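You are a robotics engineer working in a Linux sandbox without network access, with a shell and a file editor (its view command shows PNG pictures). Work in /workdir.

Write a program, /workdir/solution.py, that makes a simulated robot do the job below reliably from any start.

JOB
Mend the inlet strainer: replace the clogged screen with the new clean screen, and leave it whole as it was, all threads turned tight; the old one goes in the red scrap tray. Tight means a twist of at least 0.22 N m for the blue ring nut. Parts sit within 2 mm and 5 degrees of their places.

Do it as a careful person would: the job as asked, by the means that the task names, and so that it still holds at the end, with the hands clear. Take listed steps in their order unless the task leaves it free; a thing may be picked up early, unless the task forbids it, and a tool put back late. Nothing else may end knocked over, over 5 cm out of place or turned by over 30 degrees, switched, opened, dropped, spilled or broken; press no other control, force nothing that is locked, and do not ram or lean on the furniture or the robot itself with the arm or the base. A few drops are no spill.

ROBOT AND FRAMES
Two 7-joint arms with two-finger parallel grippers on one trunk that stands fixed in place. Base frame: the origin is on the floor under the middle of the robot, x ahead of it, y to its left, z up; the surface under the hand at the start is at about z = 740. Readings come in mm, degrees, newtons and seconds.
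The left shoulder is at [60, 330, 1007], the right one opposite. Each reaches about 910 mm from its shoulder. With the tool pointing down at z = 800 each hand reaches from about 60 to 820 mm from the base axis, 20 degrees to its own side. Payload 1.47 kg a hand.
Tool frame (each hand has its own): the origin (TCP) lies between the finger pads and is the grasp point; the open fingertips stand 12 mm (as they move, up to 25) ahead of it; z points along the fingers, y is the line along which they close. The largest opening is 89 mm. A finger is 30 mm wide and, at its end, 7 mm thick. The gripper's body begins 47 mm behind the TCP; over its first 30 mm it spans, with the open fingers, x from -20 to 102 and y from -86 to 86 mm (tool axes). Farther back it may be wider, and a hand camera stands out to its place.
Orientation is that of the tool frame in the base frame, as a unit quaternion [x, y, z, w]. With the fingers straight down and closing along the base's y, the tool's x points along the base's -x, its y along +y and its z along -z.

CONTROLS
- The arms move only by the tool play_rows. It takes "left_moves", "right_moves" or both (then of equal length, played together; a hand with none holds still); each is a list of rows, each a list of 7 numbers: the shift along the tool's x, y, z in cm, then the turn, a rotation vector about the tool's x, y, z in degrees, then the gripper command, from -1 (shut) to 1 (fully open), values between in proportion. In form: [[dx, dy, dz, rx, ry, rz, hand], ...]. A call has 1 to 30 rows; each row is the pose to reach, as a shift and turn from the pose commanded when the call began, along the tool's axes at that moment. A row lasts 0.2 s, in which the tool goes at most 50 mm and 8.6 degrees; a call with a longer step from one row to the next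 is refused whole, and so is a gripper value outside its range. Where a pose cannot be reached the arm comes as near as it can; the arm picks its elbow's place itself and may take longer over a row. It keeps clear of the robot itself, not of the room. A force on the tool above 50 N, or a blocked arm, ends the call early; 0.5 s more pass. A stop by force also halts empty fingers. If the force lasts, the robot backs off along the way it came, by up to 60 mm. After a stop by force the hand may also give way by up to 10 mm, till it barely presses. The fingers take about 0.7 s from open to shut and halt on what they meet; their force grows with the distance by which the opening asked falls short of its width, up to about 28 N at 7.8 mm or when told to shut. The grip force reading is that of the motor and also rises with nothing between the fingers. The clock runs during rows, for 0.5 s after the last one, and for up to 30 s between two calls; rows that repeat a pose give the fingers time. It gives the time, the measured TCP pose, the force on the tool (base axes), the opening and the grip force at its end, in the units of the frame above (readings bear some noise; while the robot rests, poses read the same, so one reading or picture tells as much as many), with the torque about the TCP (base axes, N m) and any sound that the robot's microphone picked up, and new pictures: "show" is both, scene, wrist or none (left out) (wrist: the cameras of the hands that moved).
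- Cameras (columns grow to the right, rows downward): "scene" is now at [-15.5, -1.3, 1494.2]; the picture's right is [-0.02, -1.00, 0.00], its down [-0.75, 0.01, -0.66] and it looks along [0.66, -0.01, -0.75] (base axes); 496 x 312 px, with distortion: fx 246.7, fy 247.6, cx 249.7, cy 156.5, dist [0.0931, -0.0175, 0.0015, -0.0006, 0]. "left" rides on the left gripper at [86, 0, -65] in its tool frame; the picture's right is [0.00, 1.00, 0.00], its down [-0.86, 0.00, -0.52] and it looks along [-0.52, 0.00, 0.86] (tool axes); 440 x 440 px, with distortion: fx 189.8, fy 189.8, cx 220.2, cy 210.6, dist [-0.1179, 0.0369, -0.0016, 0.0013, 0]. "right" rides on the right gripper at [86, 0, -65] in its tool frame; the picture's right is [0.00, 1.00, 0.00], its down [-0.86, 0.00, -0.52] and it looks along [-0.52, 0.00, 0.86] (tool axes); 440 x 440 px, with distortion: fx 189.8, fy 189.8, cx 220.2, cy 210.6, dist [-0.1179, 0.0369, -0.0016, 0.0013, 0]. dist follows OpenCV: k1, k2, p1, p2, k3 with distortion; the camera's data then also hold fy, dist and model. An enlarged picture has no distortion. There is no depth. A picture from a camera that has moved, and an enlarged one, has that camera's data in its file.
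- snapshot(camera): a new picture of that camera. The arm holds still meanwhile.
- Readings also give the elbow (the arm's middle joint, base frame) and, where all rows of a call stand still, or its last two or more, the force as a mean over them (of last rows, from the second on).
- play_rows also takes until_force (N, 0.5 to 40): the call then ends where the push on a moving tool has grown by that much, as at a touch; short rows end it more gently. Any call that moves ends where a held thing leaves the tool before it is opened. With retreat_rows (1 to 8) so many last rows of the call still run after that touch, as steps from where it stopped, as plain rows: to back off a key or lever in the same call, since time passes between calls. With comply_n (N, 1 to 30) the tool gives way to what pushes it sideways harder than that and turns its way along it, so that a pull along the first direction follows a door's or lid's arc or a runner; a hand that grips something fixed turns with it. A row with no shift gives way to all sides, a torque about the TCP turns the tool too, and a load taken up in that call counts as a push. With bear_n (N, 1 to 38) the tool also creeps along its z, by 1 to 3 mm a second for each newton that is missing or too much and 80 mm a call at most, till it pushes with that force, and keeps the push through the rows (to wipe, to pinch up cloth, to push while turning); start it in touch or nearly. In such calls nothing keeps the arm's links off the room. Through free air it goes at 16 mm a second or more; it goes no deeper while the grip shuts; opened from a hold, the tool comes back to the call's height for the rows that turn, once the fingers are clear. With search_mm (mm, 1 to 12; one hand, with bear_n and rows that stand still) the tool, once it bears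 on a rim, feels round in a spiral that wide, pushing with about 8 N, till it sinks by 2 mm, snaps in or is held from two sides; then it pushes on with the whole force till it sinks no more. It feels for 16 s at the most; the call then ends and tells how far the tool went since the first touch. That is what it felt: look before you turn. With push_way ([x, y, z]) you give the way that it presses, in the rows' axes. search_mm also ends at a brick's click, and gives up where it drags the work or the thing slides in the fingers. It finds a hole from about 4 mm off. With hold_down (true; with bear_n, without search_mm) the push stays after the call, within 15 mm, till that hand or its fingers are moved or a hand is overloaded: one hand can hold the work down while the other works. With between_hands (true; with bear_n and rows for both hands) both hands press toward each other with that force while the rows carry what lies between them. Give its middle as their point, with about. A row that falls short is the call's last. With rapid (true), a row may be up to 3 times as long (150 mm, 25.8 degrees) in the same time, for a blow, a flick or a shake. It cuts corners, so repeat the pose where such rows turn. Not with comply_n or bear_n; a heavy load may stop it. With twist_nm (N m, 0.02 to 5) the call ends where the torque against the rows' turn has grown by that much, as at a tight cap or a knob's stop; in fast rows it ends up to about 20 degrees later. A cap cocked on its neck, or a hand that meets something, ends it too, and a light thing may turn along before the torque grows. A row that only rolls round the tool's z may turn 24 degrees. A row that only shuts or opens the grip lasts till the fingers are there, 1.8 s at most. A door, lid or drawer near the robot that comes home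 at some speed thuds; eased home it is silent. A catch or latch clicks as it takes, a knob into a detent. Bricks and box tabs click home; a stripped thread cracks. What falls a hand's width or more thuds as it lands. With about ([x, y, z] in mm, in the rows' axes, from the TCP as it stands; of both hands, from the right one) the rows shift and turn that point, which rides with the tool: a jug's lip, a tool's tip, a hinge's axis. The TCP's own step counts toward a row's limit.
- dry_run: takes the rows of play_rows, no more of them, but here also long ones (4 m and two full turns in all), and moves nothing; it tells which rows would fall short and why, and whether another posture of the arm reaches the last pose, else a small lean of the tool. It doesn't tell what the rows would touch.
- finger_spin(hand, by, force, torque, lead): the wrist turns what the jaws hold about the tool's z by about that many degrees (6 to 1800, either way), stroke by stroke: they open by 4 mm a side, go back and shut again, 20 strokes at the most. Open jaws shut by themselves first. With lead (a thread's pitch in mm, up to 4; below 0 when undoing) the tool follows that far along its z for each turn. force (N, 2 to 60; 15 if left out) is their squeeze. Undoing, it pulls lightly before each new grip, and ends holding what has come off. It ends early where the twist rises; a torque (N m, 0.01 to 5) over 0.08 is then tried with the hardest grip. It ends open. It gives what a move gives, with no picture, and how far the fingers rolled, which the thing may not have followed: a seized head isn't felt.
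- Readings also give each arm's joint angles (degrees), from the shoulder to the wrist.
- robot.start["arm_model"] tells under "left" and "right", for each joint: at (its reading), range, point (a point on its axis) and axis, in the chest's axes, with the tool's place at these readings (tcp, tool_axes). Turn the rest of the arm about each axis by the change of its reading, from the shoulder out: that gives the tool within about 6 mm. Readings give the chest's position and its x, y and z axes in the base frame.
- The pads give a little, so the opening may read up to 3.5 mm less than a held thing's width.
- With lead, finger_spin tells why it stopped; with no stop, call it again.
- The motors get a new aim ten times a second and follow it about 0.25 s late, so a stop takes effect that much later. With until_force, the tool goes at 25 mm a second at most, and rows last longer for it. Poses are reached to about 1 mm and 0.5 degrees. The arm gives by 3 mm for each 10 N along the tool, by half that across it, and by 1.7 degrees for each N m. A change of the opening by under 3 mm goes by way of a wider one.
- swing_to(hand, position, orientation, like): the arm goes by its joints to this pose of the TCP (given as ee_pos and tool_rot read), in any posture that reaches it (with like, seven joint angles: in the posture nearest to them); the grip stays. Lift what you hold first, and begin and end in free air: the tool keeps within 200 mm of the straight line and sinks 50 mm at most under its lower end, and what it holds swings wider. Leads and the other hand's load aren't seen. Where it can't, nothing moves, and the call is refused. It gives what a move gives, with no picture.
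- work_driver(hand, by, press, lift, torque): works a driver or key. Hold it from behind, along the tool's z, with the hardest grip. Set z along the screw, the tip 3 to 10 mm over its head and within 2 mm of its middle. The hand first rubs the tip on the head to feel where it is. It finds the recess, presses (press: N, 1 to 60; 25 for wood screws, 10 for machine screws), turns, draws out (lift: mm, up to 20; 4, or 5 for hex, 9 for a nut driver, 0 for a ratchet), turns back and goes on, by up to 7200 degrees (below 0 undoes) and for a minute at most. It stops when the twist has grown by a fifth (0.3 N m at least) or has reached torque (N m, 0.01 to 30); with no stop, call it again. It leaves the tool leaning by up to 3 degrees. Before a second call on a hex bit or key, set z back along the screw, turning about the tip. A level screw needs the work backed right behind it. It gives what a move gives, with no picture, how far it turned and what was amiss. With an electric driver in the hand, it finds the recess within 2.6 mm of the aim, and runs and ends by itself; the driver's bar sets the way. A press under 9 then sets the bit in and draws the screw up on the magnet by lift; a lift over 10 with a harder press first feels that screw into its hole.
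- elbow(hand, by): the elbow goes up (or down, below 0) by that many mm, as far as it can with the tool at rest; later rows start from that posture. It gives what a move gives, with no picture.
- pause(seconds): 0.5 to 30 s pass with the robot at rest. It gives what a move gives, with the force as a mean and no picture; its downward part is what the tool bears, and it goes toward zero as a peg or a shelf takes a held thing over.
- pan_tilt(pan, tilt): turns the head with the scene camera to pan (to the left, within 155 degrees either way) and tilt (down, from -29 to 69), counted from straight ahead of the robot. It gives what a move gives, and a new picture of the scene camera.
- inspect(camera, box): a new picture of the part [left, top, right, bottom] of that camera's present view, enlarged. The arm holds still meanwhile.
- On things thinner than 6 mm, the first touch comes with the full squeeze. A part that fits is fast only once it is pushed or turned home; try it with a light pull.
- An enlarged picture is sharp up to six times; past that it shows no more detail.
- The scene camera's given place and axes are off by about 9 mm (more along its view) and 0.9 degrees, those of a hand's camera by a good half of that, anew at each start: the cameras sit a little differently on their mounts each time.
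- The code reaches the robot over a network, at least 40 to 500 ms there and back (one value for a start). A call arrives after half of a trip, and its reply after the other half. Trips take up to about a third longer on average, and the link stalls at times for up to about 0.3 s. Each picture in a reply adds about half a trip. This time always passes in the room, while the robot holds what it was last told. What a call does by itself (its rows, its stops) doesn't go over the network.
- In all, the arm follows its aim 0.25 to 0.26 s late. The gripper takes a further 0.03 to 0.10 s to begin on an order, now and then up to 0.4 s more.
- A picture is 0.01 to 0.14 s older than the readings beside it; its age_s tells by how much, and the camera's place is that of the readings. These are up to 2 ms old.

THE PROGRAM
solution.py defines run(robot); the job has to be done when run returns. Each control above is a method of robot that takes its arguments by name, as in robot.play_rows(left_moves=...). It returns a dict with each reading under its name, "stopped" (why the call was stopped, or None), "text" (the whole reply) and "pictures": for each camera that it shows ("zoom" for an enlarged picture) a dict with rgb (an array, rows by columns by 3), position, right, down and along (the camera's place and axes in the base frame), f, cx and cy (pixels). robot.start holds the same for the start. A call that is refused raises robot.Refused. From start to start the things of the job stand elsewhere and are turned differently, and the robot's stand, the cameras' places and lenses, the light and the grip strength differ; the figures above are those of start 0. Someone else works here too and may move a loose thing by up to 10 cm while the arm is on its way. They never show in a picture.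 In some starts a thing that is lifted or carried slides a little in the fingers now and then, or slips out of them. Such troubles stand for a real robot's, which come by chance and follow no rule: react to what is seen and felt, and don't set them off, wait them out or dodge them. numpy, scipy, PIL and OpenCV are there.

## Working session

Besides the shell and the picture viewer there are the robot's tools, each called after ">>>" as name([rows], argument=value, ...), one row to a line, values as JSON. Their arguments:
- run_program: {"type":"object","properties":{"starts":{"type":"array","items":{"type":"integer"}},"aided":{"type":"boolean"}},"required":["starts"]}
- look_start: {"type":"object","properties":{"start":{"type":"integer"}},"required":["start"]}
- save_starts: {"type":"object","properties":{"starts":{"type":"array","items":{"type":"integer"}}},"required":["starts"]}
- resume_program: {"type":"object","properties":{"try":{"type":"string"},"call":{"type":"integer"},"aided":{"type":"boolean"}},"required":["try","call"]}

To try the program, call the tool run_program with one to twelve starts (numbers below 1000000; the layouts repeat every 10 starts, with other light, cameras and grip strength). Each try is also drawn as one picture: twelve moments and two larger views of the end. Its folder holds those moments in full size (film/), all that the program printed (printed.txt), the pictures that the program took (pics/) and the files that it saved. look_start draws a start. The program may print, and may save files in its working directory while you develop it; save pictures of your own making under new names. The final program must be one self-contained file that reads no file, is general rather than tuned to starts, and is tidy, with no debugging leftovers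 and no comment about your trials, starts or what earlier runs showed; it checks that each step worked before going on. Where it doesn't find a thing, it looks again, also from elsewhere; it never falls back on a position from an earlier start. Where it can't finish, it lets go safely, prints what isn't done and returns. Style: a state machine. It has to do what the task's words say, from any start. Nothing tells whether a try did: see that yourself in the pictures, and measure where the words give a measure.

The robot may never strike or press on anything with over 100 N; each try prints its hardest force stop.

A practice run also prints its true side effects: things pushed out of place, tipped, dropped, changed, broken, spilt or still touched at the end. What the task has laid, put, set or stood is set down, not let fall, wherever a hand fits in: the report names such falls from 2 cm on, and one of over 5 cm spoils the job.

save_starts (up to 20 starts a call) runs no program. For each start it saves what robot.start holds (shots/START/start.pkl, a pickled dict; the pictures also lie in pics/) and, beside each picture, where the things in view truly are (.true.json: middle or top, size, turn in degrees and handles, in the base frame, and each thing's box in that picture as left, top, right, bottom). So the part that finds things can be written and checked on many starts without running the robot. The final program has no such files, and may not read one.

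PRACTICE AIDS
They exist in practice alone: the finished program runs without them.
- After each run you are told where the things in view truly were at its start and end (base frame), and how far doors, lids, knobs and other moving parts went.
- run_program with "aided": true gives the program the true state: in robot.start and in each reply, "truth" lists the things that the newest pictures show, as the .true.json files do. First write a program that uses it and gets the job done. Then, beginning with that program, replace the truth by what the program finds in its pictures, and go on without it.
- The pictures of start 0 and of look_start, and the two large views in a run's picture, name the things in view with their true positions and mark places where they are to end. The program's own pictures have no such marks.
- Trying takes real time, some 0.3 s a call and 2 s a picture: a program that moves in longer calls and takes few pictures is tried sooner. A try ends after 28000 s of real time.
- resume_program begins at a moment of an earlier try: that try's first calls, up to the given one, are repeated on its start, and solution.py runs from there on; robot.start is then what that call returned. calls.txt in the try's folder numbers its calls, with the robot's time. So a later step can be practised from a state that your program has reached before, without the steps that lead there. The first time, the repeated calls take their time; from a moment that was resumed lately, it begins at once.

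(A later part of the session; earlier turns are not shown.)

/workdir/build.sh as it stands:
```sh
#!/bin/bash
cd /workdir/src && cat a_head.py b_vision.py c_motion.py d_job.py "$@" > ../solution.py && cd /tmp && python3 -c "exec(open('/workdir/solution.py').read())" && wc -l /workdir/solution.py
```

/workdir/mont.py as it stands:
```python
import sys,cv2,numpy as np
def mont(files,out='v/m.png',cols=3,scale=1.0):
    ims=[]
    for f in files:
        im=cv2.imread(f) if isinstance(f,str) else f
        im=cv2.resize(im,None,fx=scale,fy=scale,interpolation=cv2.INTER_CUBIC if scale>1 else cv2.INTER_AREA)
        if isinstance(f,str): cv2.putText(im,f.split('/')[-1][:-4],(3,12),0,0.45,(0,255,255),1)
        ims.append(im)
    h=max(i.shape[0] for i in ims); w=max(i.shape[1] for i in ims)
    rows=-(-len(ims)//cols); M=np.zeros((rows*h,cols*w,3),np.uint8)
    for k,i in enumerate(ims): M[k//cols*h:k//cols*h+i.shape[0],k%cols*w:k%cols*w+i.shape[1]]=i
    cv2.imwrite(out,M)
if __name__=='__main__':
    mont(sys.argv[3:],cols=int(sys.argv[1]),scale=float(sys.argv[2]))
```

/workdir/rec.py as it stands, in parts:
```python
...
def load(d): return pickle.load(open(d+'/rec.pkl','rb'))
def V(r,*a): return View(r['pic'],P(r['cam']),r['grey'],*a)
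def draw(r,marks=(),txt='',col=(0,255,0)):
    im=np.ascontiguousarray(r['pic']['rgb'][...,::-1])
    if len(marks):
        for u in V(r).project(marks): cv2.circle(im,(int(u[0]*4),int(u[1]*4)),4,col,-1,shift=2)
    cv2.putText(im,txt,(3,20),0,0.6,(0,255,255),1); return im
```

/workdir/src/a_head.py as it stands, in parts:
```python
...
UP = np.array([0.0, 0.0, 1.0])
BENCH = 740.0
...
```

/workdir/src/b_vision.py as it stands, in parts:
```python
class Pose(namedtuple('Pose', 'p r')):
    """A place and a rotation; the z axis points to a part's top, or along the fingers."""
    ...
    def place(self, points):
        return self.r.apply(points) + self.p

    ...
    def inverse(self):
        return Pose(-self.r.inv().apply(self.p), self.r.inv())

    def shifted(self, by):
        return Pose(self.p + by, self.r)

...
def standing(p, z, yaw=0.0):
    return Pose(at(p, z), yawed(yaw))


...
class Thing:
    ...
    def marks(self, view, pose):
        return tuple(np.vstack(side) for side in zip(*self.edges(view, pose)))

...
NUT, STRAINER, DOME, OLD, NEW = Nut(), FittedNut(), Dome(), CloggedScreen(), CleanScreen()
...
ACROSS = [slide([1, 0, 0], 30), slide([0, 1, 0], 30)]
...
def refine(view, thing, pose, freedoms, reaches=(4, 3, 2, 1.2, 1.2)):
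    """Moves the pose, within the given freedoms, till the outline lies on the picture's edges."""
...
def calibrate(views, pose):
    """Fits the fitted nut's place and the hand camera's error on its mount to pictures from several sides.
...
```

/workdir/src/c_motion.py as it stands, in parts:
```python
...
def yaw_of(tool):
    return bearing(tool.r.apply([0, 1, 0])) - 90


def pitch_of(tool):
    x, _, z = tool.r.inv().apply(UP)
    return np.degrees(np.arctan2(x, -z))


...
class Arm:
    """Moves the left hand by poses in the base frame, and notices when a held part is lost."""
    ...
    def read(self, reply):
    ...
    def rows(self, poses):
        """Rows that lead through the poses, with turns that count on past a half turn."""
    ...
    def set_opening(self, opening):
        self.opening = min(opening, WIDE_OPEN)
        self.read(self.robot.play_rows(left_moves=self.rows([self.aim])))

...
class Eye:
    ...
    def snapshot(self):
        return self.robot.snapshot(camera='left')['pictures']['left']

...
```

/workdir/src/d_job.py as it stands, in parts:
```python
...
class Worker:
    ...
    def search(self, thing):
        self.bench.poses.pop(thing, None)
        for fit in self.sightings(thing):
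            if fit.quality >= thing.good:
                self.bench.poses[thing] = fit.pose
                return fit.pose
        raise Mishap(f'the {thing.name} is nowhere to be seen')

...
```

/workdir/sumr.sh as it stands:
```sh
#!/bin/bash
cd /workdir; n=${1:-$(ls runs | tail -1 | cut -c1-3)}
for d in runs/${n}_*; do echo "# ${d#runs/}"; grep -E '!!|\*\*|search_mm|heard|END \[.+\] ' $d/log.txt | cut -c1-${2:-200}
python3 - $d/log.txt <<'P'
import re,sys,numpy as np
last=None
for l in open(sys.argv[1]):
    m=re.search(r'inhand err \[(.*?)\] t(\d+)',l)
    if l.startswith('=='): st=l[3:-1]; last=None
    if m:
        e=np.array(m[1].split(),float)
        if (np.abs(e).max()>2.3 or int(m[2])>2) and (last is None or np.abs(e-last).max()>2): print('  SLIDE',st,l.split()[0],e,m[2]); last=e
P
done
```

View /workdir/v/m.png

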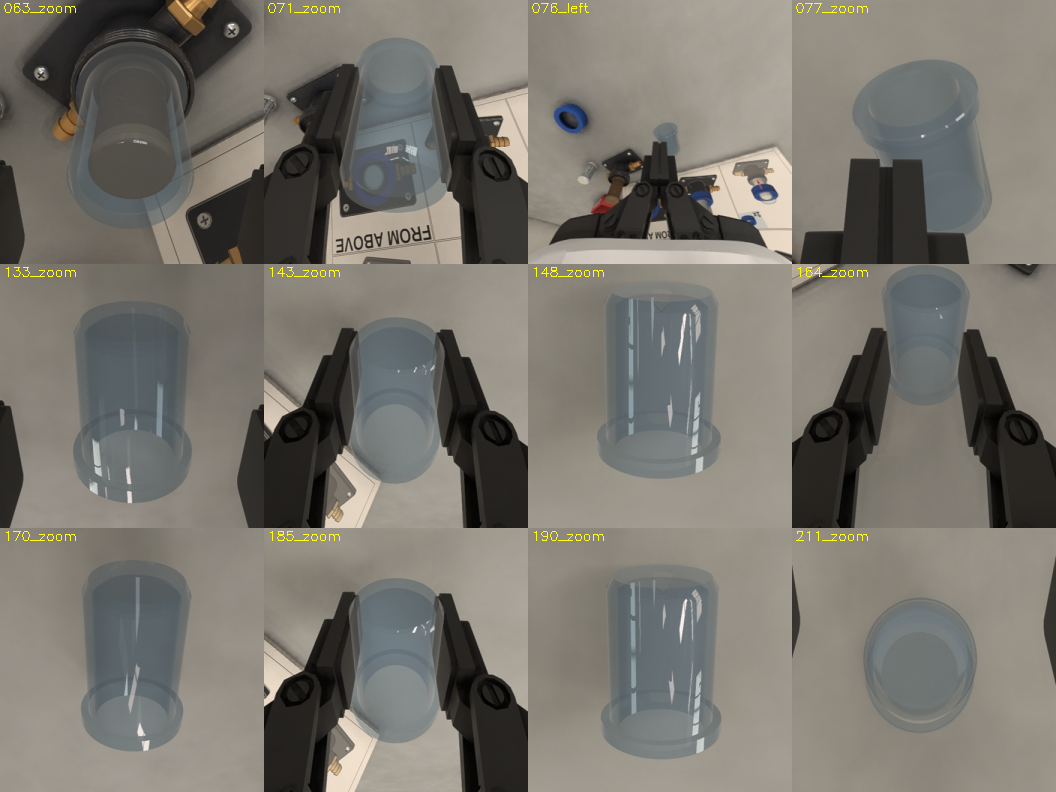

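```bash
cd /workdir && cp solution.py clean_v1.py && ./build.sh z_dev.py; P=runs/033_start1011/pics; python3 mont.py 4 0.7 $P/{153_zoom,155_zoom,162_zoom,164_zoom,195_zoom,197_zoom,204_zoom,206_zoom}.png
```

```text
1424 /workdir/solution.py
```

View /workdir/v/m.png

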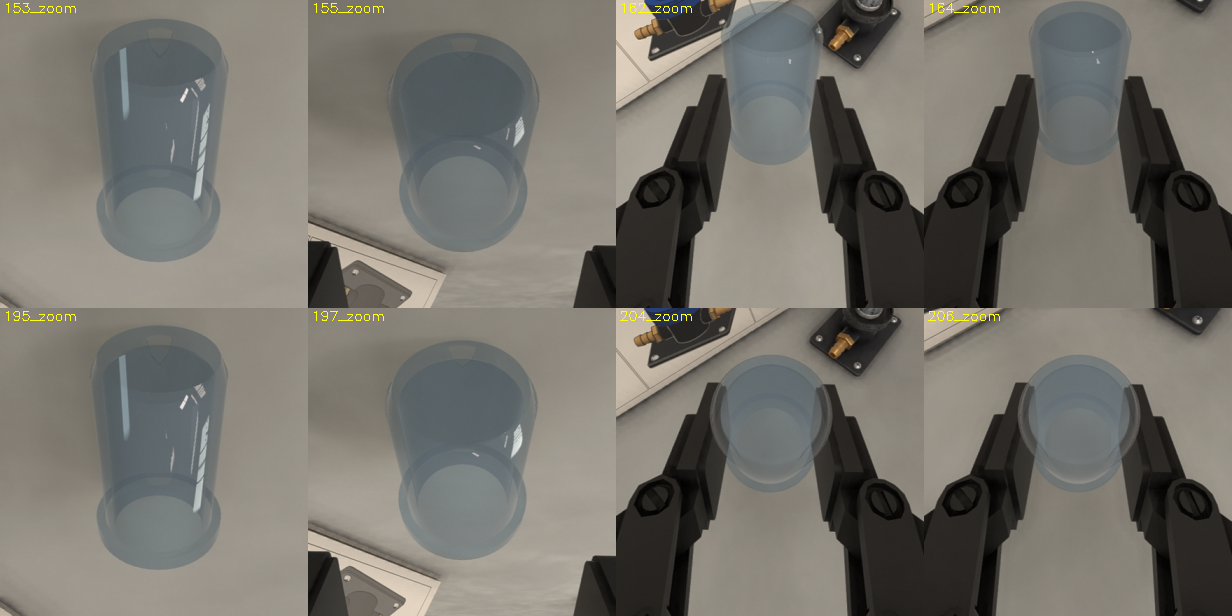

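>>> run_program(starts=[1011], aided=true)

```text
start 1011: the program ran to its end; ended at 345 s after 163 calls; force stops 0; side effects: none; picture: runs/034_start1011/film.png
truly, at the start (base frame, mm): clean screen middle [561.0, 27.0, 765.0], turned 38.0 degrees; clear strainer dome middle [600.0, 110.0, 815.0], turned -90.0 degrees; blue ring nut middle [600.0, 110.0, 787.0], turned -90.0 degrees; clogged screen middle [600.0, 110.0, 811.0], turned -90.0 degrees; red scrap tray top [760.0, -83.0, 744.0], turned -72.0 degrees; strainer leaflet middle [798.0, 235.0, 873.0], turned -100.0 degrees
truly, at the end (base frame, mm): clean screen middle [600.0, 110.0, 811.0], turned 47.0 degrees; clear strainer dome middle [600.0, 110.0, 815.0], turned -92.0 degrees; blue ring nut middle [600.0, 110.0, 787.0], turned 42.0 degrees; clogged screen middle [761.0, -82.0, 769.0], turned 162.0 degrees; red scrap tray top [761.0, -84.0, 744.0], turned -72.0 degrees; strainer leaflet middle [798.0, 235.0, 873.0], turned -100.0 degrees; red scrap tray middle [761.0, -84.0, 757.0], turned -72.0 degrees
```

```bash
cd /workdir && cat src/z_resume.py src/z_exp.py; cat rec.py | head -40
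```

```text
def _resume(s):
    import re
    d='/workdir/runs/'+TRY; r=[r for r in _pk.load(open(d+'/rec.pkl','rb')) if r['n']<=CALL][-1]; pic=r['pic']
    T=Pose(r['tool'][0],Rot.from_quat(r['tool'][1]))
    given=Pose(T.place(Eye.mount.p),Rot.from_matrix(np.c_[pic['right'],pic['down'],pic['along']]))
    s.eye.correction=given.inverse().then(Pose(r['cam'][0],Rot.from_quat(r['cam'][1]))); s.eye.grey=r['grey']
    L=[[np.array(x.replace(',',' ').split(),float) for x in re.findall(r'\[(.*?)\]',l)] for l in open(d+'/log.txt') if l.startswith('  strainer')]
    s.place_strainer(L[1][0]); s.bench.poses[LEAFLET]=standing(L[0][2],BENCH,L[0][3][2])
    for th in (NUT,DOME,OLD,NEW,TRAY):
        c,t,y=r['truth'][th.name]; s.bench.poses[th]=standing(c,c[2],y if th is TRAY else 0)
        if t>10: del s.bench.poses[th]
    o=_pk.load(open(d+'/rec.pkl','rb'))[0]; s.bench.overview=View(o['pic'],Pose(o['cam'][0],Rot.from_quat(o['cam'][1])),o['grey'],FINGERS_SHOW)
    return getattr(s,STATE)
Job.make_room=_resume
_run0=run
def run(robot):
    robot.start={**robot.pause(seconds=0.5),**{k:v for k,v in robot.snapshot(camera='left').items() if k in('pictures','truth')}}; _run0(robot)
TRY,CALL,STATE='029_start99',166,'probe'
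def _probe(s):
    a=s.arm; s.reach_for(NUT,[0]); a.set_opening(0); base=a.aim
    for ang in [0,-0.5,-1,-1.5,-2,-3,-1,0,1,2,3,4,5,6,8,10,13,16]:
        p=Pose(base.p,yawed(ang)*base.r)
        r=s.robot.play_rows(left_moves=a.rows([p]*3),show='wrist'); a.aim=p; a.read(r)
        print(ang,round(yaw_of(a.pose)-yaw_of(base),1),r['left_ft_torque'][2],_T[NUT][2],end=' | ')
    a.set_opening(82); s.rise()
Job.probe=_probe
exec(''.join(open('/workdir/src/'+f).read() for f in('a_head.py','b_vision.py','c_motion.py','d_job.py')))
import pickle,glob,sys,time
from collections import defaultdict
from mont import mont
np.set_printoptions(precision=1,suppress=True,linewidth=170)
TH={t.name:t for t in(NUT,DOME,OLD,NEW,TRAY)}
def P(t): return Pose(t[0],Rot.from_quat(t[1]))
def load(d): return pickle.load(open(d+'/rec.pkl','rb'))
def V(r,*a): return View(r['pic'],P(r['cam']),r['grey'],*a)
def draw(r,marks=(),txt='',col=(0,255,0)):
    im=np.ascontiguousarray(r['pic']['rgb'][...,::-1])
    if len(marks):
        for u in V(r).project(marks): cv2.circle(im,(int(u[0]*4),int(u[1]*4)),4,col,-1,shift=2)
    cv2.putText(im,txt,(3,20),0,0.6,(0,255,255),1); return im
```

```bash
cd /workdir && cat > src/z_probe.py <<'P'
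np.set_printoptions(suppress=True, precision=1)
def run(robot):
    r=robot.snapshot(camera='left'); s=robot.pause(seconds=0.5)
    T=Pose(np.array(s['left_ee_pos']),Rot.from_quat(s['left_tool_rot']))
    print(T.p,yaw_of(T),pitch_of(T),s['left_gripper_width'])
    for t in r['truth']:
        if 'dome' in t['name']: print(t, T.inverse().place(np.array(t['centre'])))
P
./build.sh z_probe.py
```

```text
1347 /workdir/solution.py
```

>>> resume_program(try="033_start1011", call=161, aided=true)

```text
start 1011: the program ran to its end; ended at 309 s after 2 calls; force stops 0; side effects: st bowl is still touched; picture: runs/035_start1011/film.png
truly, at the start (base frame, mm): clean screen middle [561.0, 27.0, 765.0], turned 38.0 degrees; clear strainer dome middle [600.0, 110.0, 815.0], turned -90.0 degrees; blue ring nut middle [600.0, 110.0, 787.0], turned -90.0 degrees; clogged screen middle [600.0, 110.0, 811.0], turned -90.0 degrees; red scrap tray top [760.0, -83.0, 744.0], turned -72.0 degrees; strainer leaflet middle [798.0, 235.0, 873.0], turned -100.0 degrees
truly, at the end (base frame, mm): clean screen middle [601.0, 110.0, 811.0], turned 47.0 degrees; clear strainer dome middle [580.0, 290.0, 780.0], turned 138.0 degrees; blue ring nut middle [440.0, 110.0, 749.0], turned 33.0 degrees; clogged screen middle [761.0, -82.0, 769.0], turned 162.0 degrees; red scrap tray top [760.0, -83.0, 744.0], turned -72.0 degrees; strainer leaflet middle [798.0, 235.0, 873.0], turned -100.0 degrees; nozzle cap middle [595.0, 640.0, 751.0], turned 0.0 degrees; nozzle cap middle [520.0, 640.0, 751.0], turned -30.0 degrees; hose stem middle [680.0, 637.0, 750.0], turned 143.0 degrees; red scrap tray middle [760.0, -83.0, 757.0], turned -72.0 degrees
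[575.8 284.6 787.3] 50.926734591042674 0.04925918641154623 36.1
{'name': 'clear strainer dome', 'centre': [580.0, 290.0, 780.0], 'size': [45.0, 45.0, 58.0], 'yaw': 138.0, 'tilt': 94, 'foot_top_z': [746.0, 813.0]} [-6.8  0.2  7.3]
```

>>> resume_program(try="033_start1011", call=139, aided=true)

```text
start 1011: the program ran to its end; ended at 270 s after 2 calls; force stops 0; side effects: st bowl is still touched; picture: runs/036_start1011/film.png
truly, at the start (base frame, mm): clean screen middle [561.0, 27.0, 765.0], turned 38.0 degrees; clear strainer dome middle [600.0, 110.0, 815.0], turned -90.0 degrees; blue ring nut middle [600.0, 110.0, 787.0], turned -90.0 degrees; clogged screen middle [600.0, 110.0, 811.0], turned -90.0 degrees; red scrap tray top [760.0, -83.0, 744.0], turned -72.0 degrees; strainer leaflet middle [798.0, 235.0, 873.0], turned -100.0 degrees
truly, at the end (base frame, mm): clean screen middle [601.0, 110.0, 811.0], turned 47.0 degrees; clear strainer dome middle [591.0, 276.0, 898.0], turned -96.0 degrees; blue ring nut middle [440.0, 110.0, 749.0], turned 33.0 degrees; clogged screen middle [761.0, -82.0, 769.0], turned 162.0 degrees; red scrap tray top [760.0, -83.0, 744.0], turned -72.0 degrees; strainer leaflet middle [798.0, 235.0, 873.0], turned -100.0 degrees; nozzle cap middle [520.0, 640.0, 751.0], turned -30.0 degrees
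[572.8 298.2 905.4] -229.5493988470727 59.76188228815329 36.3
{'name': 'clear strainer dome', 'centre': [591.0, 276.0, 898.0], 'size': [45.0, 45.0, 58.0], 'yaw': -96.0, 'tilt': 24, 'foot_top_z': [859.0, 938.0]} [ 8.1  0.5 28.5]
```

>>> resume_program(try="033_start1011", call=136, aided=true)

```text
start 1011: the program ran to its end; ended at 264 s after 2 calls; force stops 0; side effects: st bowl is still touched; picture: runs/037_start1011/film.png
truly, at the start (base frame, mm): clean screen middle [561.0, 27.0, 765.0], turned 38.0 degrees; clear strainer dome middle [600.0, 110.0, 815.0], turned -90.0 degrees; blue ring nut middle [600.0, 110.0, 787.0], turned -90.0 degrees; clogged screen middle [600.0, 110.0, 811.0], turned -90.0 degrees; red scrap tray top [760.0, -83.0, 744.0], turned -72.0 degrees; strainer leaflet middle [798.0, 235.0, 873.0], turned -100.0 degrees
truly, at the end (base frame, mm): clean screen middle [601.0, 110.0, 811.0], turned 47.0 degrees; clear strainer dome middle [576.0, 285.0, 874.0], turned 114.0 degrees; blue ring nut middle [440.0, 110.0, 749.0], turned 33.0 degrees; clogged screen middle [761.0, -82.0, 769.0], turned 162.0 degrees; red scrap tray top [760.0, -83.0, 744.0], turned -72.0 degrees; strainer leaflet middle [798.0, 235.0, 873.0], turned -100.0 degrees; nozzle cap middle [595.0, 640.0, 751.0], turned 0.0 degrees; nozzle cap middle [520.0, 640.0, 751.0], turned -30.0 degrees; hose stem middle [680.0, 637.0, 750.0], turned 143.0 degrees; red scrap tray middle [760.0, -83.0, 757.0], turned -72.0 degrees
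[570.5 277.8 901.9] 49.62609819510149 -34.12669644469914 36.1
{'name': 'clear strainer dome', 'centre': [576.0, 285.0, 874.0], 'size': [45.0, 45.0, 58.0], 'yaw': 114.0, 'tilt': 118, 'foot_top_z': [832.0, 915.0]} [ 8.2  0.4 28.2]
```

```bash
cd /workdir && ./build.sh z_dev.py; df -h /workdir | tail -1
```

```text
1424 /workdir/solution.py
/dev/vda        252G  6.4G   75G   8% /
```

>>> run_program(starts=[200,201,202,203,204,205,206,207,208,209,211,213], aided=true)

```text
start 200: the program ran to its end; ended at 331 s after 164 calls; force stops 0; side effects: none; picture: runs/038_start200/film.png
truly, at the start (base frame, mm): clean screen middle [563.0, 168.0, 765.0], turned -14.0 degrees; clear strainer dome middle [650.0, 160.0, 815.0], turned -90.0 degrees; blue ring nut middle [650.0, 160.0, 787.0], turned -90.0 degrees; clogged screen middle [650.0, 160.0, 811.0], turned -90.0 degrees; red scrap tray top [724.0, -39.0, 744.0], turned -103.0 degrees
truly, at the end (base frame, mm): clean screen middle [650.0, 160.0, 811.0], turned -12.0 degrees; clear strainer dome middle [650.0, 159.0, 815.0], turned -90.0 degrees; blue ring nut middle [650.0, 160.0, 787.0], turned 52.0 degrees; clogged screen middle [725.0, -39.0, 769.0], turned 138.0 degrees; red scrap tray top [724.0, -39.0, 744.0], turned -103.0 degrees; red scrap tray middle [724.0, -39.0, 757.0], turned -103.0 degrees

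start 201: the program ran to its end; ended at 141 s after 93 calls; force stops 0; side effects: none; picture: runs/038_start201/film.png
truly, at the start (base frame, mm): clean screen middle [561.0, 27.0, 765.0], turned 38.0 degrees; clear strainer dome middle [600.0, 110.0, 815.0], turned -90.0 degrees; blue ring nut middle [600.0, 110.0, 787.0], turned -90.0 degrees; clogged screen middle [600.0, 110.0, 811.0], turned -90.0 degrees; red scrap tray top [760.0, -83.0, 744.0], turned -72.0 degrees; red scrap tray middle [760.0, -83.0, 757.0], turned -72.0 degrees
truly, at the end (base frame, mm): clean screen middle [561.0, 27.0, 765.0], turned 38.0 degrees; clear strainer dome middle [600.0, 110.0, 815.0], turned -90.0 degrees; blue ring nut middle [600.0, 110.0, 787.0], turned -90.0 degrees; clogged screen middle [600.0, 110.0, 811.0], turned -90.0 degrees; red scrap tray top [760.0, -83.0, 744.0], turned -72.0 degrees; strainer leaflet middle [798.0, 235.0, 873.0], turned -100.0 degrees; red scrap tray middle [760.0, -83.0, 757.0], turned -72.0 degrees
Stopped, because the pictures of the strainer do not agree. Not done: scrapping the clogged screen; fitting the clean screen; closing the strainer tight.

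start 202: the program ran to its end; ended at 367 s after 161 calls; force stops 0; side effects: none; picture: runs/038_start202/film.png
truly, at the start (base frame, mm): clean screen middle [681.0, 241.0, 765.0], turned 104.0 degrees; clear strainer dome middle [600.0, 160.0, 815.0], turned -90.0 degrees; blue ring nut middle [600.0, 160.0, 787.0], turned -90.0 degrees; clogged screen middle [600.0, 160.0, 811.0], turned -90.0 degrees; red scrap tray top [557.0, -11.0, 744.0], turned -109.0 degrees; red scrap tray middle [557.0, -11.0, 757.0], turned -109.0 degrees; nozzle cap middle [520.0, 690.0, 751.0], turned -30.0 degrees
truly, at the end (base frame, mm): clean screen middle [600.0, 159.0, 811.0], turned 94.0 degrees; clear strainer dome middle [600.0, 159.0, 815.0], turned -91.0 degrees; blue ring nut middle [600.0, 160.0, 787.0], turned 53.0 degrees; clogged screen middle [555.0, -14.0, 769.0], turned -127.0 degrees; red scrap tray top [557.0, -11.0, 744.0], turned -109.0 degrees; red scrap tray middle [557.0, -11.0, 757.0], turned -109.0 degrees; strainer leaflet middle [887.0, 111.0, 873.0], turned -97.0 degrees

start 203: the program ran to its end; ended at 380 s after 164 calls; force stops 0; side effects: none; picture: runs/038_start203/film.png
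truly, at the start (base frame, mm): clean screen middle [533.0, 154.0, 765.0], turned -9.0 degrees; clear strainer dome middle [650.0, 110.0, 815.0], turned -90.0 degrees; blue ring nut middle [650.0, 110.0, 787.0], turned -90.0 degrees; clogged screen middle [650.0, 110.0, 811.0], turned -90.0 degrees; red scrap tray top [612.0, -109.0, 744.0], turned -116.0 degrees; red scrap tray middle [612.0, -109.0, 757.0], turned -116.0 degrees
truly, at the end (base frame, mm): clean screen middle [650.0, 109.0, 811.0], turned -9.0 degrees; clear strainer dome middle [650.0, 110.0, 815.0], turned -22.0 degrees; blue ring nut middle [650.0, 110.0, 787.0], turned 58.0 degrees; clogged screen middle [612.0, -108.0, 769.0], turned -158.0 degrees; red scrap tray top [612.0, -109.0, 744.0], turned -116.0 degrees; red scrap tray middle [612.0, -109.0, 757.0], turned -116.0 degrees

start 204: the program ran to its end; ended at 347 s after 171 calls; force stops 0; side effects: none; picture: runs/038_start204/film.png
truly, at the start (base frame, mm): clean screen middle [687.0, 61.0, 765.0], turned 70.0 degrees; clear strainer dome middle [700.0, 160.0, 815.0], turned -90.0 degrees; blue ring nut middle [700.0, 160.0, 787.0], turned -90.0 degrees; clogged screen middle [700.0, 160.0, 811.0], turned -90.0 degrees; red scrap tray top [697.0, -61.0, 744.0], turned 102.0 degrees; red scrap tray middle [697.0, -61.0, 757.0], turned 102.0 degrees
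truly, at the end (base frame, mm): clean screen middle [701.0, 160.0, 811.0], turned 86.0 degrees; clear strainer dome middle [700.0, 160.0, 815.0], turned -89.0 degrees; blue ring nut middle [700.0, 160.0, 787.0], turned 118.0 degrees; clogged screen middle [697.0, -61.0, 769.0], turned -166.0 degrees; red scrap tray top [697.0, -61.0, 744.0], turned 102.0 degrees; red scrap tray middle [697.0, -61.0, 757.0], turned 102.0 degrees

start 205: the program ran to its end; ended at 419 s after 163 calls; force stops 0; side effects: none; picture: runs/038_start205/film.png
truly, at the start (base frame, mm): clean screen middle [664.0, 182.0, 765.0], turned -133.0 degrees; clear strainer dome middle [650.0, 110.0, 815.0], turned -90.0 degrees; blue ring nut middle [650.0, 110.0, 787.0], turned -90.0 degrees; clogged screen middle [650.0, 110.0, 811.0], turned -90.0 degrees; red scrap tray top [562.0, -34.0, 744.0], turned 161.0 degrees; red scrap tray middle [562.0, -34.0, 757.0], turned 161.0 degrees
truly, at the end (base frame, mm): clean screen middle [651.0, 110.0, 811.0], turned -140.0 degrees; clear strainer dome middle [650.0, 110.0, 815.0], turned -90.0 degrees; blue ring nut middle [650.0, 110.0, 787.0], turned 8.0 degrees; clogged screen middle [561.0, -35.0, 769.0], turned -106.0 degrees; red scrap tray top [562.0, -34.0, 744.0], turned 161.0 degrees; red scrap tray middle [562.0, -34.0, 757.0], turned 161.0 degrees; strainer leaflet middle [860.0, 179.0, 873.0], turned -89.0 degrees

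start 206: the program ran to its end; ended at 549 s after 215 calls; force stops 0; side effects: none; picture: runs/038_start206/film.png
truly, at the start (base frame, mm): clean screen middle [588.0, -63.0, 765.0], turned -2.0 degrees; clear strainer dome middle [700.0, 110.0, 815.0], turned -90.0 degrees; blue ring nut middle [700.0, 110.0, 787.0], turned -90.0 degrees; clogged screen middle [700.0, 110.0, 811.0], turned -90.0 degrees; red scrap tray top [754.0, -84.0, 744.0], turned -102.0 degrees
truly, at the end (base frame, mm): clean screen middle [701.0, 110.0, 811.0], turned 15.0 degrees; clear strainer dome middle [700.0, 110.0, 815.0], turned -89.0 degrees; blue ring nut middle [700.0, 110.0, 787.0], turned 124.0 degrees; clogged screen middle [755.0, -84.0, 769.0], turned -142.0 degrees; red scrap tray top [754.0, -84.0, 744.0], turned -102.0 degrees; red scrap tray middle [754.0, -84.0, 757.0], turned -102.0 degrees

start 207: the program ran to its end; ended at 359 s after 161 calls; force stops 0; side effects: none; picture: runs/038_start207/film.png
truly, at the start (base frame, mm): clean screen middle [710.0, 42.0, 765.0], turned -64.0 degrees; clear strainer dome middle [600.0, 110.0, 815.0], turned -90.0 degrees; blue ring nut middle [600.0, 110.0, 787.0], turned -90.0 degrees; clogged screen middle [600.0, 110.0, 811.0], turned -90.0 degrees; red scrap tray top [461.0, -74.0, 744.0], turned -101.0 degrees; red scrap tray middle [461.0, -74.0, 757.0], turned -101.0 degrees
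truly, at the end (base frame, mm): clean screen middle [600.0, 110.0, 811.0], turned -62.0 degrees; clear strainer dome middle [600.0, 110.0, 815.0], turned -90.0 degrees; blue ring nut middle [600.0, 110.0, 787.0], turned 67.0 degrees; clogged screen middle [461.0, -76.0, 769.0], turned -113.0 degrees; red scrap tray top [462.0, -75.0, 744.0], turned -101.0 degrees; red scrap tray middle [462.0, -75.0, 757.0], turned -101.0 degrees; strainer leaflet middle [896.0, 134.0, 873.0], turned -89.0 degrees

start 208: the program ran to its end; ended at 387 s after 178 calls; force stops 0; side effects: none; picture: runs/038_start208/film.png
truly, at the start (base frame, mm): clean screen middle [614.0, 66.0, 765.0], turned -11.0 degrees; clear strainer dome middle [650.0, 160.0, 815.0], turned -90.0 degrees; blue ring nut middle [650.0, 160.0, 787.0], turned -90.0 degrees; clogged screen middle [650.0, 160.0, 811.0], turned -90.0 degrees; red scrap tray top [657.0, -71.0, 744.0], turned -105.0 degrees; red scrap tray middle [657.0, -71.0, 757.0], turned -105.0 degrees
truly, at the end (base frame, mm): clean screen middle [650.0, 160.0, 811.0], turned -1.0 degrees; clear strainer dome middle [650.0, 160.0, 815.0], turned -159.0 degrees; blue ring nut middle [650.0, 160.0, 787.0], turned 58.0 degrees; clogged screen middle [658.0, -70.0, 769.0], turned -178.0 degrees; red scrap tray top [657.0, -71.0, 744.0], turned -105.0 degrees; red scrap tray middle [657.0, -71.0, 757.0], turned -105.0 degrees

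start 209: the program ran to its end; ended at 336 s after 168 calls; force stops 0; side effects: none; picture: runs/038_start209/film.png
truly, at the start (base frame, mm): clean screen middle [500.0, 177.0, 765.0], turned 19.0 degrees; clear strainer dome middle [600.0, 160.0, 815.0], turned -90.0 degrees; blue ring nut middle [600.0, 160.0, 787.0], turned -90.0 degrees; clogged screen middle [600.0, 160.0, 811.0], turned -90.0 degrees; red scrap tray top [492.0, -8.0, 744.0], turned -24.0 degrees; red scrap tray middle [492.0, -8.0, 757.0], turned -24.0 degrees
truly, at the end (base frame, mm): clean screen middle [601.0, 160.0, 811.0], turned 21.0 degrees; clear strainer dome middle [600.0, 160.0, 815.0], turned -90.0 degrees; blue ring nut middle [600.0, 160.0, 787.0], turned 56.0 degrees; clogged screen middle [492.0, -6.0, 769.0], turned -110.0 degrees; red scrap tray top [492.0, -8.0, 744.0], turned -24.0 degrees; red scrap tray middle [492.0, -8.0, 757.0], turned -24.0 degrees; strainer leaflet middle [849.0, 294.0, 873.0], turned -84.0 degrees

start 211: the program ran to its end; ended at 324 s after 173 calls; force stops 0; side effects: none; picture: runs/038_start211/film.png
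truly, at the start (base frame, mm): clean screen middle [561.0, 27.0, 765.0], turned 38.0 degrees; clear strainer dome middle [600.0, 110.0, 815.0], turned -90.0 degrees; blue ring nut middle [600.0, 110.0, 787.0], turned -90.0 degrees; clogged screen middle [600.0, 110.0, 811.0], turned -90.0 degrees; red scrap tray top [760.0, -83.0, 744.0], turned -72.0 degrees; red scrap tray middle [760.0, -83.0, 757.0], turned -72.0 degrees
truly, at the end (base frame, mm): clean screen middle [601.0, 110.0, 811.0], turned 56.0 degrees; clear strainer dome middle [600.0, 110.0, 815.0], turned -99.0 degrees; blue ring nut middle [600.0, 110.0, 787.0], turned 46.0 degrees; clogged screen middle [761.0, -84.0, 769.0], turned 172.0 degrees; red scrap tray top [760.0, -83.0, 744.0], turned -72.0 degrees; strainer leaflet middle [798.0, 235.0, 873.0], turned -100.0 degrees; red scrap tray middle [760.0, -83.0, 757.0], turned -72.0 degrees

start 213: the program ran to its end; ended at 319 s after 164 calls; force stops 0; side effects: none; picture: runs/038_start213/film.png
truly, at the start (base frame, mm): clean screen middle [533.0, 154.0, 765.0], turned -9.0 degrees; clear strainer dome middle [650.0, 110.0, 815.0], turned -90.0 degrees; blue ring nut middle [650.0, 110.0, 787.0], turned -90.0 degrees; clogged screen middle [650.0, 110.0, 811.0], turned -90.0 degrees; red scrap tray top [612.0, -109.0, 744.0], turned -116.0 degrees; red scrap tray middle [612.0, -109.0, 757.0], turned -116.0 degrees
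truly, at the end (base frame, mm): clean screen middle [651.0, 110.0, 811.0], turned -10.0 degrees; clear strainer dome middle [650.0, 109.0, 815.0], turned -91.0 degrees; blue ring nut middle [650.0, 110.0, 787.0], turned 63.0 degrees; clogged screen middle [611.0, -109.0, 769.0], turned -155.0 degrees; red scrap tray top [612.0, -109.0, 744.0], turned -116.0 degrees; red scrap tray middle [612.0, -109.0, 757.0], turned -116.0 degrees
```

```bash
cd /workdir && ./sumr.sh "" 130 | grep -v SLIDE
```

```text
# 038_start200
# 038_start201
!! MISHAP the pictures of the strainer do not agree
!! MISHAP the pictures of the strainer do not agree
!! MISHAP the pictures of the strainer do not agree
!! MISHAP the pictures of the strainer do not agree
!! MISHAP the pictures of the strainer do not agree
!! MISHAP the pictures of the strainer do not agree
END ['scrapping the clogged screen', 'fitting the clean screen', 'closing the strainer tight'] cpu 2
# 038_start202
  ** PECKS dome 2 True gap -0.4
# 038_start203
  ** PECKS clean screen 3 True gap 0.2
# 038_start204
  ** MOVED clean screen [687.  61. 765.] [617.  79. 765.] 0
!! MISHAP the clean screen is not where it should be
# 038_start205
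# 038_start206
!! MISHAP the ring nut has not come off its thread
!! MISHAP the ring nut has not come off its thread
!! MISHAP the ring nut has not come off its thread
  ** ADOPT ring nut [-0.9  0.   2.9] 0.2 err [ 0.1 -0.3 -0. ]
  ** PECKS dome 6 False gap 3.8
  ** ADOPT dome [0.  0.  1.6] 0.0 err [ 0.3 -0.2  0.9]
  ** ADOPT dome [-0.1  0.   0. ] 0.0 err [ 0.3 -0.3  0.4]
# 038_start207
# 038_start208
!! MISHAP stopped in row 8 (left hand): the held thing left the tool; the commanded pose is now the measured one
  ** ADOPT ring nut [-0.2  0.  -3.3] 0.4 err [ 0.1  0.2 -0.5]
# 038_start209
  ** PECKS dome 4 True gap -0.1
# 038_start211
  ** MOVED clean screen [561.  27. 765.] [496.  32. 765.] 0
!! MISHAP the clean screen is not where it should be
  ** PECKS ring nut 2 True gap -0.3
# 038_start213
  ** ADOPT ring nut [ 1.8  0.  -5.1] 0.8 err [-0.9 -0.2 -0.5]
  ** PECKS dome 2 True gap -0.2
  ** PECKS ring nut 2 True gap -0.1
```

```bash
cd /workdir && head -16 runs/038_start201/log.txt | cut -c1-200; grep -n "finge\|MISHAP\|spy ring" runs/038_start206/log.txt | head -24 | cut -c1-420
cat > t_c2.py <<'P'
from rec import *
d=sys.argv[1]
R=load(d)
zs=[r for r in R if 'dist' not in r['pic'] or not np.any(r['pic'].get('dist'))]
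import re
ax=np.array(re.search(r'strainer \[(.*?)\]',open(d+'/log.txt').read())[1].split(),float)
rs=zs[1:5]
views=[V(r) for r in rs]
pose=standing(ax,BENCH+47)
ims=[draw(r,STRAINER.marks(v,pose)[0]) for r,v in zip(rs,views)]
fit,c=calibrate(views,pose)
print(fit.pose.p,fit.quality,c.p,c.r.as_rotvec(degrees=True),[refine(v,STRAINER,fit.pose,ACROSS,()).quality for v in views])
for r,v in zip(rs,views):
    r=dict(r,cam=(v.camera.p,v.camera.r.as_quat())); ims.append(draw(r,STRAINER.marks(v,fit.pose)[0]))
mont(ims,cols=4,scale=0.7)
P
python3 t_c2.py runs/038_start201
```

```text
== make_room
   1 swing 2.3 [ 339.5  195.2 1129. ] y0 p0.0 J-135 f [-0.5  0.   0.2] w 88.5   
== find_strainer
   2 swing 4.0 [479.9 119.7 999.5] y-2 p0.1 J-155 f [-0.3 -0.5 -0.5] w 88.5   
   5 play_ 6.7 [480.  119.4 999.9] y-2 p-30.0 J-135 f [-0.4  0.3  0. ] w 88.5   
  strainer [584.  109.5 740. ] [0.99] leaf [690.6 250.6 740. ] [  0.    0.  -10.7]
== measure_strainer
   9 play_ 9.7 [584.  109.6 925.4] y2 p0.0 J-154 f [-0.4 -0.5 -0.7] w 88.5   
   12 play_ 11.6 [583.1 109.6 887.8] y2 p0.1 J-154 f [-0.9 -0.3  0.2] w 88.5   
   15 play_ 16.4 [584.3 109.6 888. ] y87 p0.2 J-73 f [-0.7 -0.3  0.3] w 88.5   
   18 play_ 21.3 [583.5 108.9 887.9] y-188 p-0.1 J8 f [ 0.  -0.4 -0.3] w 88.5   
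!! MISHAP the pictures of the strainer do not agree
== recover
   20 pause 23.8 [583.6 108.9 887.8] y-188 p-0.1 J8 f [0.7 0.4 0.5] w 88.5   
== measure_strainer
   22 play_ 30.6 [583.9 109.7 922.9] y10 p-0.1 J-146 f [-0.2 -0.3  0.2] w 88.5   
18:  spy ring nut [699.9 109.9 787. ] -> True [699.9 110.  787.4] 0 q 1.0 [0.23, 1.0] err [-0.1 -0.   0.4]
20:  spy ring nut [699.9 110.  787.4] -> True [699.6 109.8 787. ] 0 q 1.0 [0.35, 1.0] err [-0.4 -0.2 -0. ]
22:   30 finge 104.0 [699.  109.1 809.8] y-24 p-0.4 J163 f [-0.1 -0.4 -0.1] w 72.4   ['fingers rolled: -881.0', 'strokes: 7']
24:!! MISHAP the ring nut has not come off its thread
29:  spy ring nut [703.6 109.  750. ] -> True [700.  110.4 792.5] 0 q 1.0 [0.31, 1.0] err [ 0.   0.4 -0.5]
32:  spy ring nut [700.  110.4 792.5] -> True [700.2 110.2 792.6] 0 q 1.0 [0.26, 1.0] err [ 0.2  0.2 -0.4]
34:  spy ring nut [700.2 110.2 792.6] -> True [700.4 110.1 792.6] 0 q 1.0 [0.2, 1.0] err [ 0.4  0.1 -0.4]
36:   43 finge 140.4 [700.5 110.  807.8] y-201 p0.3 J-2 f [ 0.4  0.8 -0.7] w 72.4  it turns too hard, or the strokes slip, at about 1.10 N m ['fingers rolled: -23.0', 'strokes: 2']
38:!! MISHAP the ring nut has not come off its thread
43:  spy ring nut [696.3 112.5 750. ] -> True [699.7 109.8 792.8] 0 q 1.0 [0.23, 1.0] err [-0.3 -0.2 -0.2]
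46:  spy ring nut [699.7 109.8 792.8] -> True [699.7 109.9 792.9] 0 q 1.0 [0.3, 1.0] err [-0.3 -0.1 -0.1]
48:  spy ring nut [699.7 109.9 792.9] -> True [699.5 109.8 792.8] 0 q 1.0 [0.3, 1.0] err [-0.5 -0.2 -0.2]
50:   56 finge 216.5 [703.  108.4 813.8] y-27 p-0.2 J162 f [-0.6 -0.2 -1. ] w 72.7   ['fingers rolled: -721.0', 'strokes: 6']
52:!! MISHAP the ring nut has not come off its thread
57:  spy ring nut [703. 109. 750.] -> True [700.2 110.2 792.8] 0 q 1.0 [0.2, 1.0] err [ 0.2  0.2 -0.2]
60:  spy ring nut [700.2 110.2 792.8] -> True [700.  110.1 792.4] 0 q 1.0 [0.29, 1.0] err [-0.   0.1 -0.6]
62:  spy ring nut [700.  110.1 792.4] -> True [700.1 109.8 792.7] 0 q 1.0 [0.32, 1.0] err [ 0.1 -0.2 -0.3]
64:   69 finge 277.8 [701.2 109.8 816.7] y-148 p-0.6 J49 f [-0.4  0.5 -0.1] w 57.9  it has come off its thread and is still held ['fingers rolled: -259.0', 'strokes: 5']
77:  spy ring nut [539.9 109.9 749. ] -> True [540.5 109.9 749. ] 0 q 0.97 [0.97] err [-0.5 -0.1  0. ]
181:  spy ring nut [540.5 109.9 749. ] -> True [541.  110.5 749. ] 0 q 0.97 [0.97] err [-0.   0.5  0. ]
183:  spy ring nut [541.  110.5 749. ] -> True [540.6 109.7 749. ] 0 q 1.0 [1.0] err [-0.4 -0.3  0. ]
196:  spy ring nut [699.9 109.9 793. ] -> True [699.9 109.6 792.8] 0 q 1.0 [0.32, 1.0] err [-0.1 -0.4 -0.2]
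200:  spy ring nut [699.9 109.6 792.8] -> True [699.9 109.8 792.4] 0 q 1.0 [0.3, 1.0] err [-0.1 -0.2 -0.6]
202:  spy ring nut [699.9 109.8 792.4] -> True [699.7 109.6 792.6] 0 q 1.0 [0.34, 1.0] err [-0.3 -0.4 -0.4]
[599.9 109.7 787. ] 0.6818181818181818 [ 1.1  6.9 12.5] [-0.  -0.   0.2] [np.float64(1.0), np.float64(1.0), np.float64(0.9649122807017544), np.float64(0.6818181818181818)]
```

View /workdir/v/m.png

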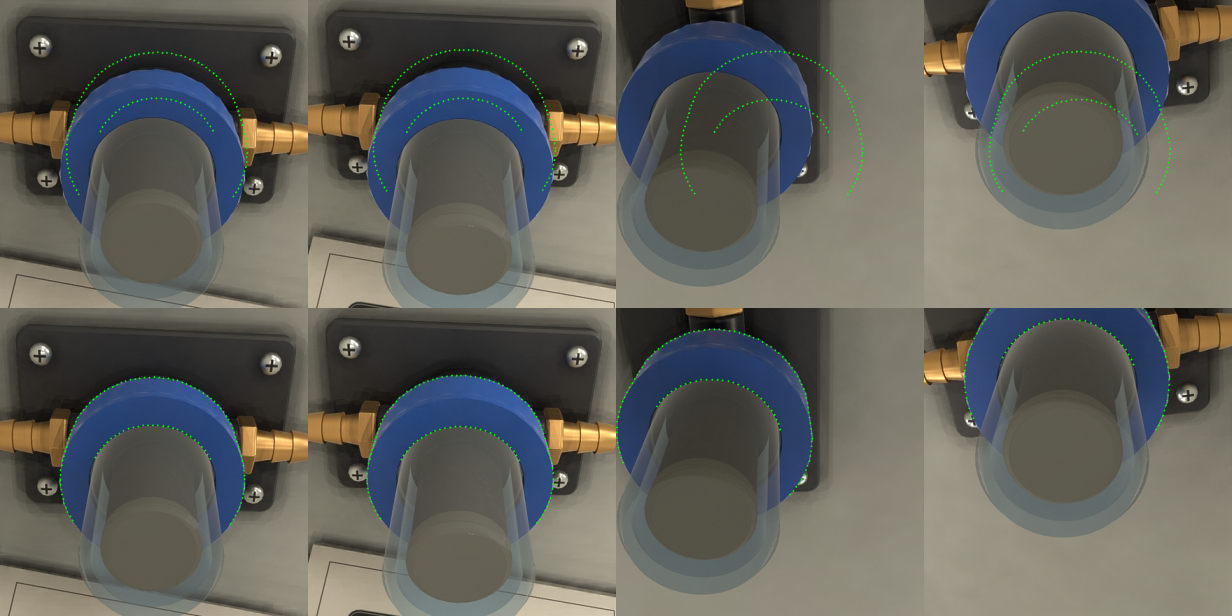

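```bash
cd /workdir && python3 - <<'P'
import glob,re,collections
C=collections.Counter(); rows=[]
for f in sorted(glob.glob('runs/0*/log.txt')):
    if int(f[5:8])<12: continue
    st='';t0=0;p0=None
    for l in open(f):
        if l.startswith('=='): st=l[3:-1]
        m=re.match(r'\s+(\d+) (\w+) (?:until_force )?([\d.]+) \[(.*?)\] y(\S+) p\S+ J(\S+)',l)
        if m:
            t=float(m[3]); p=[float(x) for x in m[4].split()]
            if m[2]=='finge':
                msg=re.search(r'w [\d.]+\s+(.*?) ?\[\'fingers rolled: (\S+)\', \'strokes: (\d+)',l)
                if msg:
                    C[st,re.sub(r'[\d.]+','#',msg[1])]+=1
                    rows.append((st,f[5:-8],round(t-t0),float(msg[2]),int(msg[3]),round(((p[0]-p0[0])**2+(p[1]-p0[1])**2)**.5,1),j0,msg[1][:12]))
            t0=t;p0=p;j0=m[6]
print(C)
for s in('remove_nut','tighten'):
    R=[r for r in rows if r[0]==s]
    print(s,'dur',sorted(collections.Counter(r[2]//3*3 for r in R).items()))
    print('rolled',sorted(collections.Counter(int(r[3]//40*40) for r in R).items()))
    print('drift',sorted(collections.Counter(round(r[5]) for r in R).items()))
P
sed -n 19,37p runs/038_start206/log.txt | cut -c1-170; grep -h "  strainer" runs/0{1,2,3}*/log.txt | grep -v leaf | python3 -c "
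import sys,re,numpy as np
A=np.array([np.array(re.findall(r'\[(.*?)\]',l)[1].split(),float) for l in sys.stdin if len(re.findall(r'\[(.*?)\]',l))==2]); print(len(A),A.mean(0),A.std(0),np.abs(A).max(0))"
```

```text
Counter({('remove_nut', 'it has come off its thread and is still held'): 72, ('tighten', 'the twist at the wrist rose to the torque asked for'): 65, ('remove_nut', 'it turns too hard, or the strokes slip, at about # N m'): 2, ('remove_nut', ''): 2})
remove_nut dur [(21, 1), (30, 1), (45, 1), (48, 1), (57, 52), (60, 1), (69, 18), (72, 1)]
rolled [(-920, 15), (-880, 12), (-840, 19), (-800, 22), (-760, 4), (-400, 1), (-280, 1), (-240, 1), (-40, 1)]
drift [(0, 20), (1, 49), (2, 6), (4, 1)]
tighten dur [(48, 52), (57, 13)]
rolled [(680, 61), (720, 4)]
drift [(0, 20), (1, 38), (2, 6), (3, 1)]
   27 play_ 27.6 [699.5 109.9 818.2] y-184 p0.1 J5 f [-0.7  1.  -0.2] w 81.9   
  spy ring nut [699.9 110.  787.4] -> True [699.6 109.8 787. ] 0 q 1.0 [0.35, 1.0] err [-0.4 -0.2 -0. ]
   29 play_ until_force 30.0 [699.8 109.9 803.6] y-184 p0.1 J4 f [-0.4  0.1  0. ] w 81.9   
   30 finge 104.0 [699.  109.1 809.8] y-24 p-0.4 J163 f [-0.1 -0.4 -0.1] w 72.4   ['fingers rolled: -881.0', 'strokes: 7']
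   31 play_ 105.1 [699.  109.2 809.7] y-24 p-0.3 J163 f [0.4 0.2 0.8] w 82.4   
!! MISHAP the ring nut has not come off its thread
== recover
   32 pause 107.3 [699.  109.2 809.7] y-24 p-0.3 J163 f [-0.1 -0.7 -0.1] w 82.4   
   33 play_ 110.4 [699.6 109.3 886.2] y-24 p-0.4 J164 f [ 0.4 -1.  -0.5] w 82.4   
== remove_nut
  spy ring nut [703.6 109.  750. ] -> True [700.  110.4 792.5] 0 q 1.0 [0.31, 1.0] err [ 0.   0.4 -0.5]
   37 play_ 113.6 [699.7 110.3 888.2] y-44 p0.2 J145 f [-0.6 -1.   0. ] w 82.4   
   38 swing 114.6 [699.9 110.1 886.8] y-44 p0.2 J145 f [-0.2 -0.3 -0.1] w 82.4   
  spy ring nut [700.  110.4 792.5] -> True [700.2 110.2 792.6] 0 q 1.0 [0.26, 1.0] err [ 0.2  0.2 -0.4]
   40 play_ 116.8 [701.5 110.3 820.9] y-44 p0.0 J144 f [-0.4  0.1  0.3] w 82.4   
  spy ring nut [700.2 110.2 792.6] -> True [700.4 110.1 792.6] 0 q 1.0 [0.2, 1.0] err [ 0.4  0.1 -0.4]
   42 play_ until_force 119.2 [699.3 109.6 808.3] y-44 p0.0 J144 f [ 0.1  0.1 -0.1] w 82.4   
   43 finge 140.4 [700.5 110.  807.8] y-201 p0.3 J-2 f [ 0.4  0.8 -0.7] w 72.4  it turns too hard, or the strokes slip, at about 1.10 N m ['fingers rolled: -23.0', 'strok
   44 play_ 141.5 [700.5 110.  807.8] y-201 p0.3 J-2 f [0.2 0.  0.6] w 81.3   
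85 [ 0.31647059 -0.01411765  0.71882353] [3.3397727  2.9143924  5.26235228] [ 8.4  7.3 12.3]
```

```bash
cd /workdir && grep -l "too hard" runs/*/log.txt; for f in $(grep -l "too hard" runs/0[0-2]*/log.txt runs/03[01]*/log.txt); do grep -B1 finge $f | cut -c1-200; done; cat > src/z_probe.py <<'P'
np.set_printoptions(suppress=True, precision=2)
def run(robot):
    robot.start=robot.pause(seconds=0.5); a=Arm(robot)
    def go(p,n=3):
        r=robot.play_rows(left_moves=a.rows([p]*n),show='wrist'); a.aim=p; a.read(r)
        print(a.pose.p,round(yaw_of(a.pose),1),a.width,r['left_ft_force'],r['left_ft_torque'],[(t['centre'],t['yaw'],t['tilt']) for t in r['truth'] if 'nut' in t['name']],r['stopped'])
    go(a.aim); a.set_opening(0); go(a.aim)
    for k in range(5): go(a.aim.shifted(1.5*UP))
P
./build.sh z_probe.py
```

```text
runs/018_start9/log.txt
runs/038_start206/log.txt
   30 play_ until_force 43.6 [599.5 160.1 803. ] y-232 p-0.1 J-42 f [ 0.  -0.1  0.4] w 81.9   
   31 finge 100.7 [600.2 159.4 814.1] y-12 p-0.3 J167 f [ 0.3 -0.3  0.4] w 57.7  it has come off its thread and is still held ['fingers rolled: -761.0', 'strokes: 6']
--
   33 play_ 107.8 [599.9 159.6 904.7] y-12 p-0.3 J171 f [ 1.6  0.2 -0.5] w 0.2 inhand err [-0.5  1.5 95.4] t0  
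!! MISHAP the ring nut is not between the fingers
--
   43 play_ until_force 122.4 [599.  159.6 808.4] y-42 p-0.0 J140 f [-0.9  0.3 -0.2] w 81.9   
   44 finge 170.0 [599.3 160.1 811. ] y-186 p-0.3 J11 f [ 0.8  0.4 -1. ] w 71.6  it turns too hard, or the strokes slip, at about 1.09 N m ['fingers rolled: -239.0', 'strokes: 5']
--
   56 play_ until_force 189.2 [600.2 160.2 808.5] y-222 p-0.1 J-23 f [-0.7 -0.4  0.8] w 81.5   
   57 finge 219.8 [601.3 159.7 818. ] y-14 p0.1 J169 f [ 0.7  0.4 -0.5] w 57.4  it has come off its thread and is still held ['fingers rolled: -391.0', 'strokes: 4']
--
   175 play_ until_force 436.2 [600.  160.2 809.7] y-43 p0.0 J145 f [ 0.1 -0.1  1.1] w 81.6   
   176 finge 485.2 [599.7 159.8 804.9] y-166 p-0.5 J31 f [ 1.  -0.9 -0.8] w 71.5  the twist at the wrist rose to the torque asked for ['fingers rolled: 699.0', 'strokes: 6']
1348 /workdir/solution.py
```

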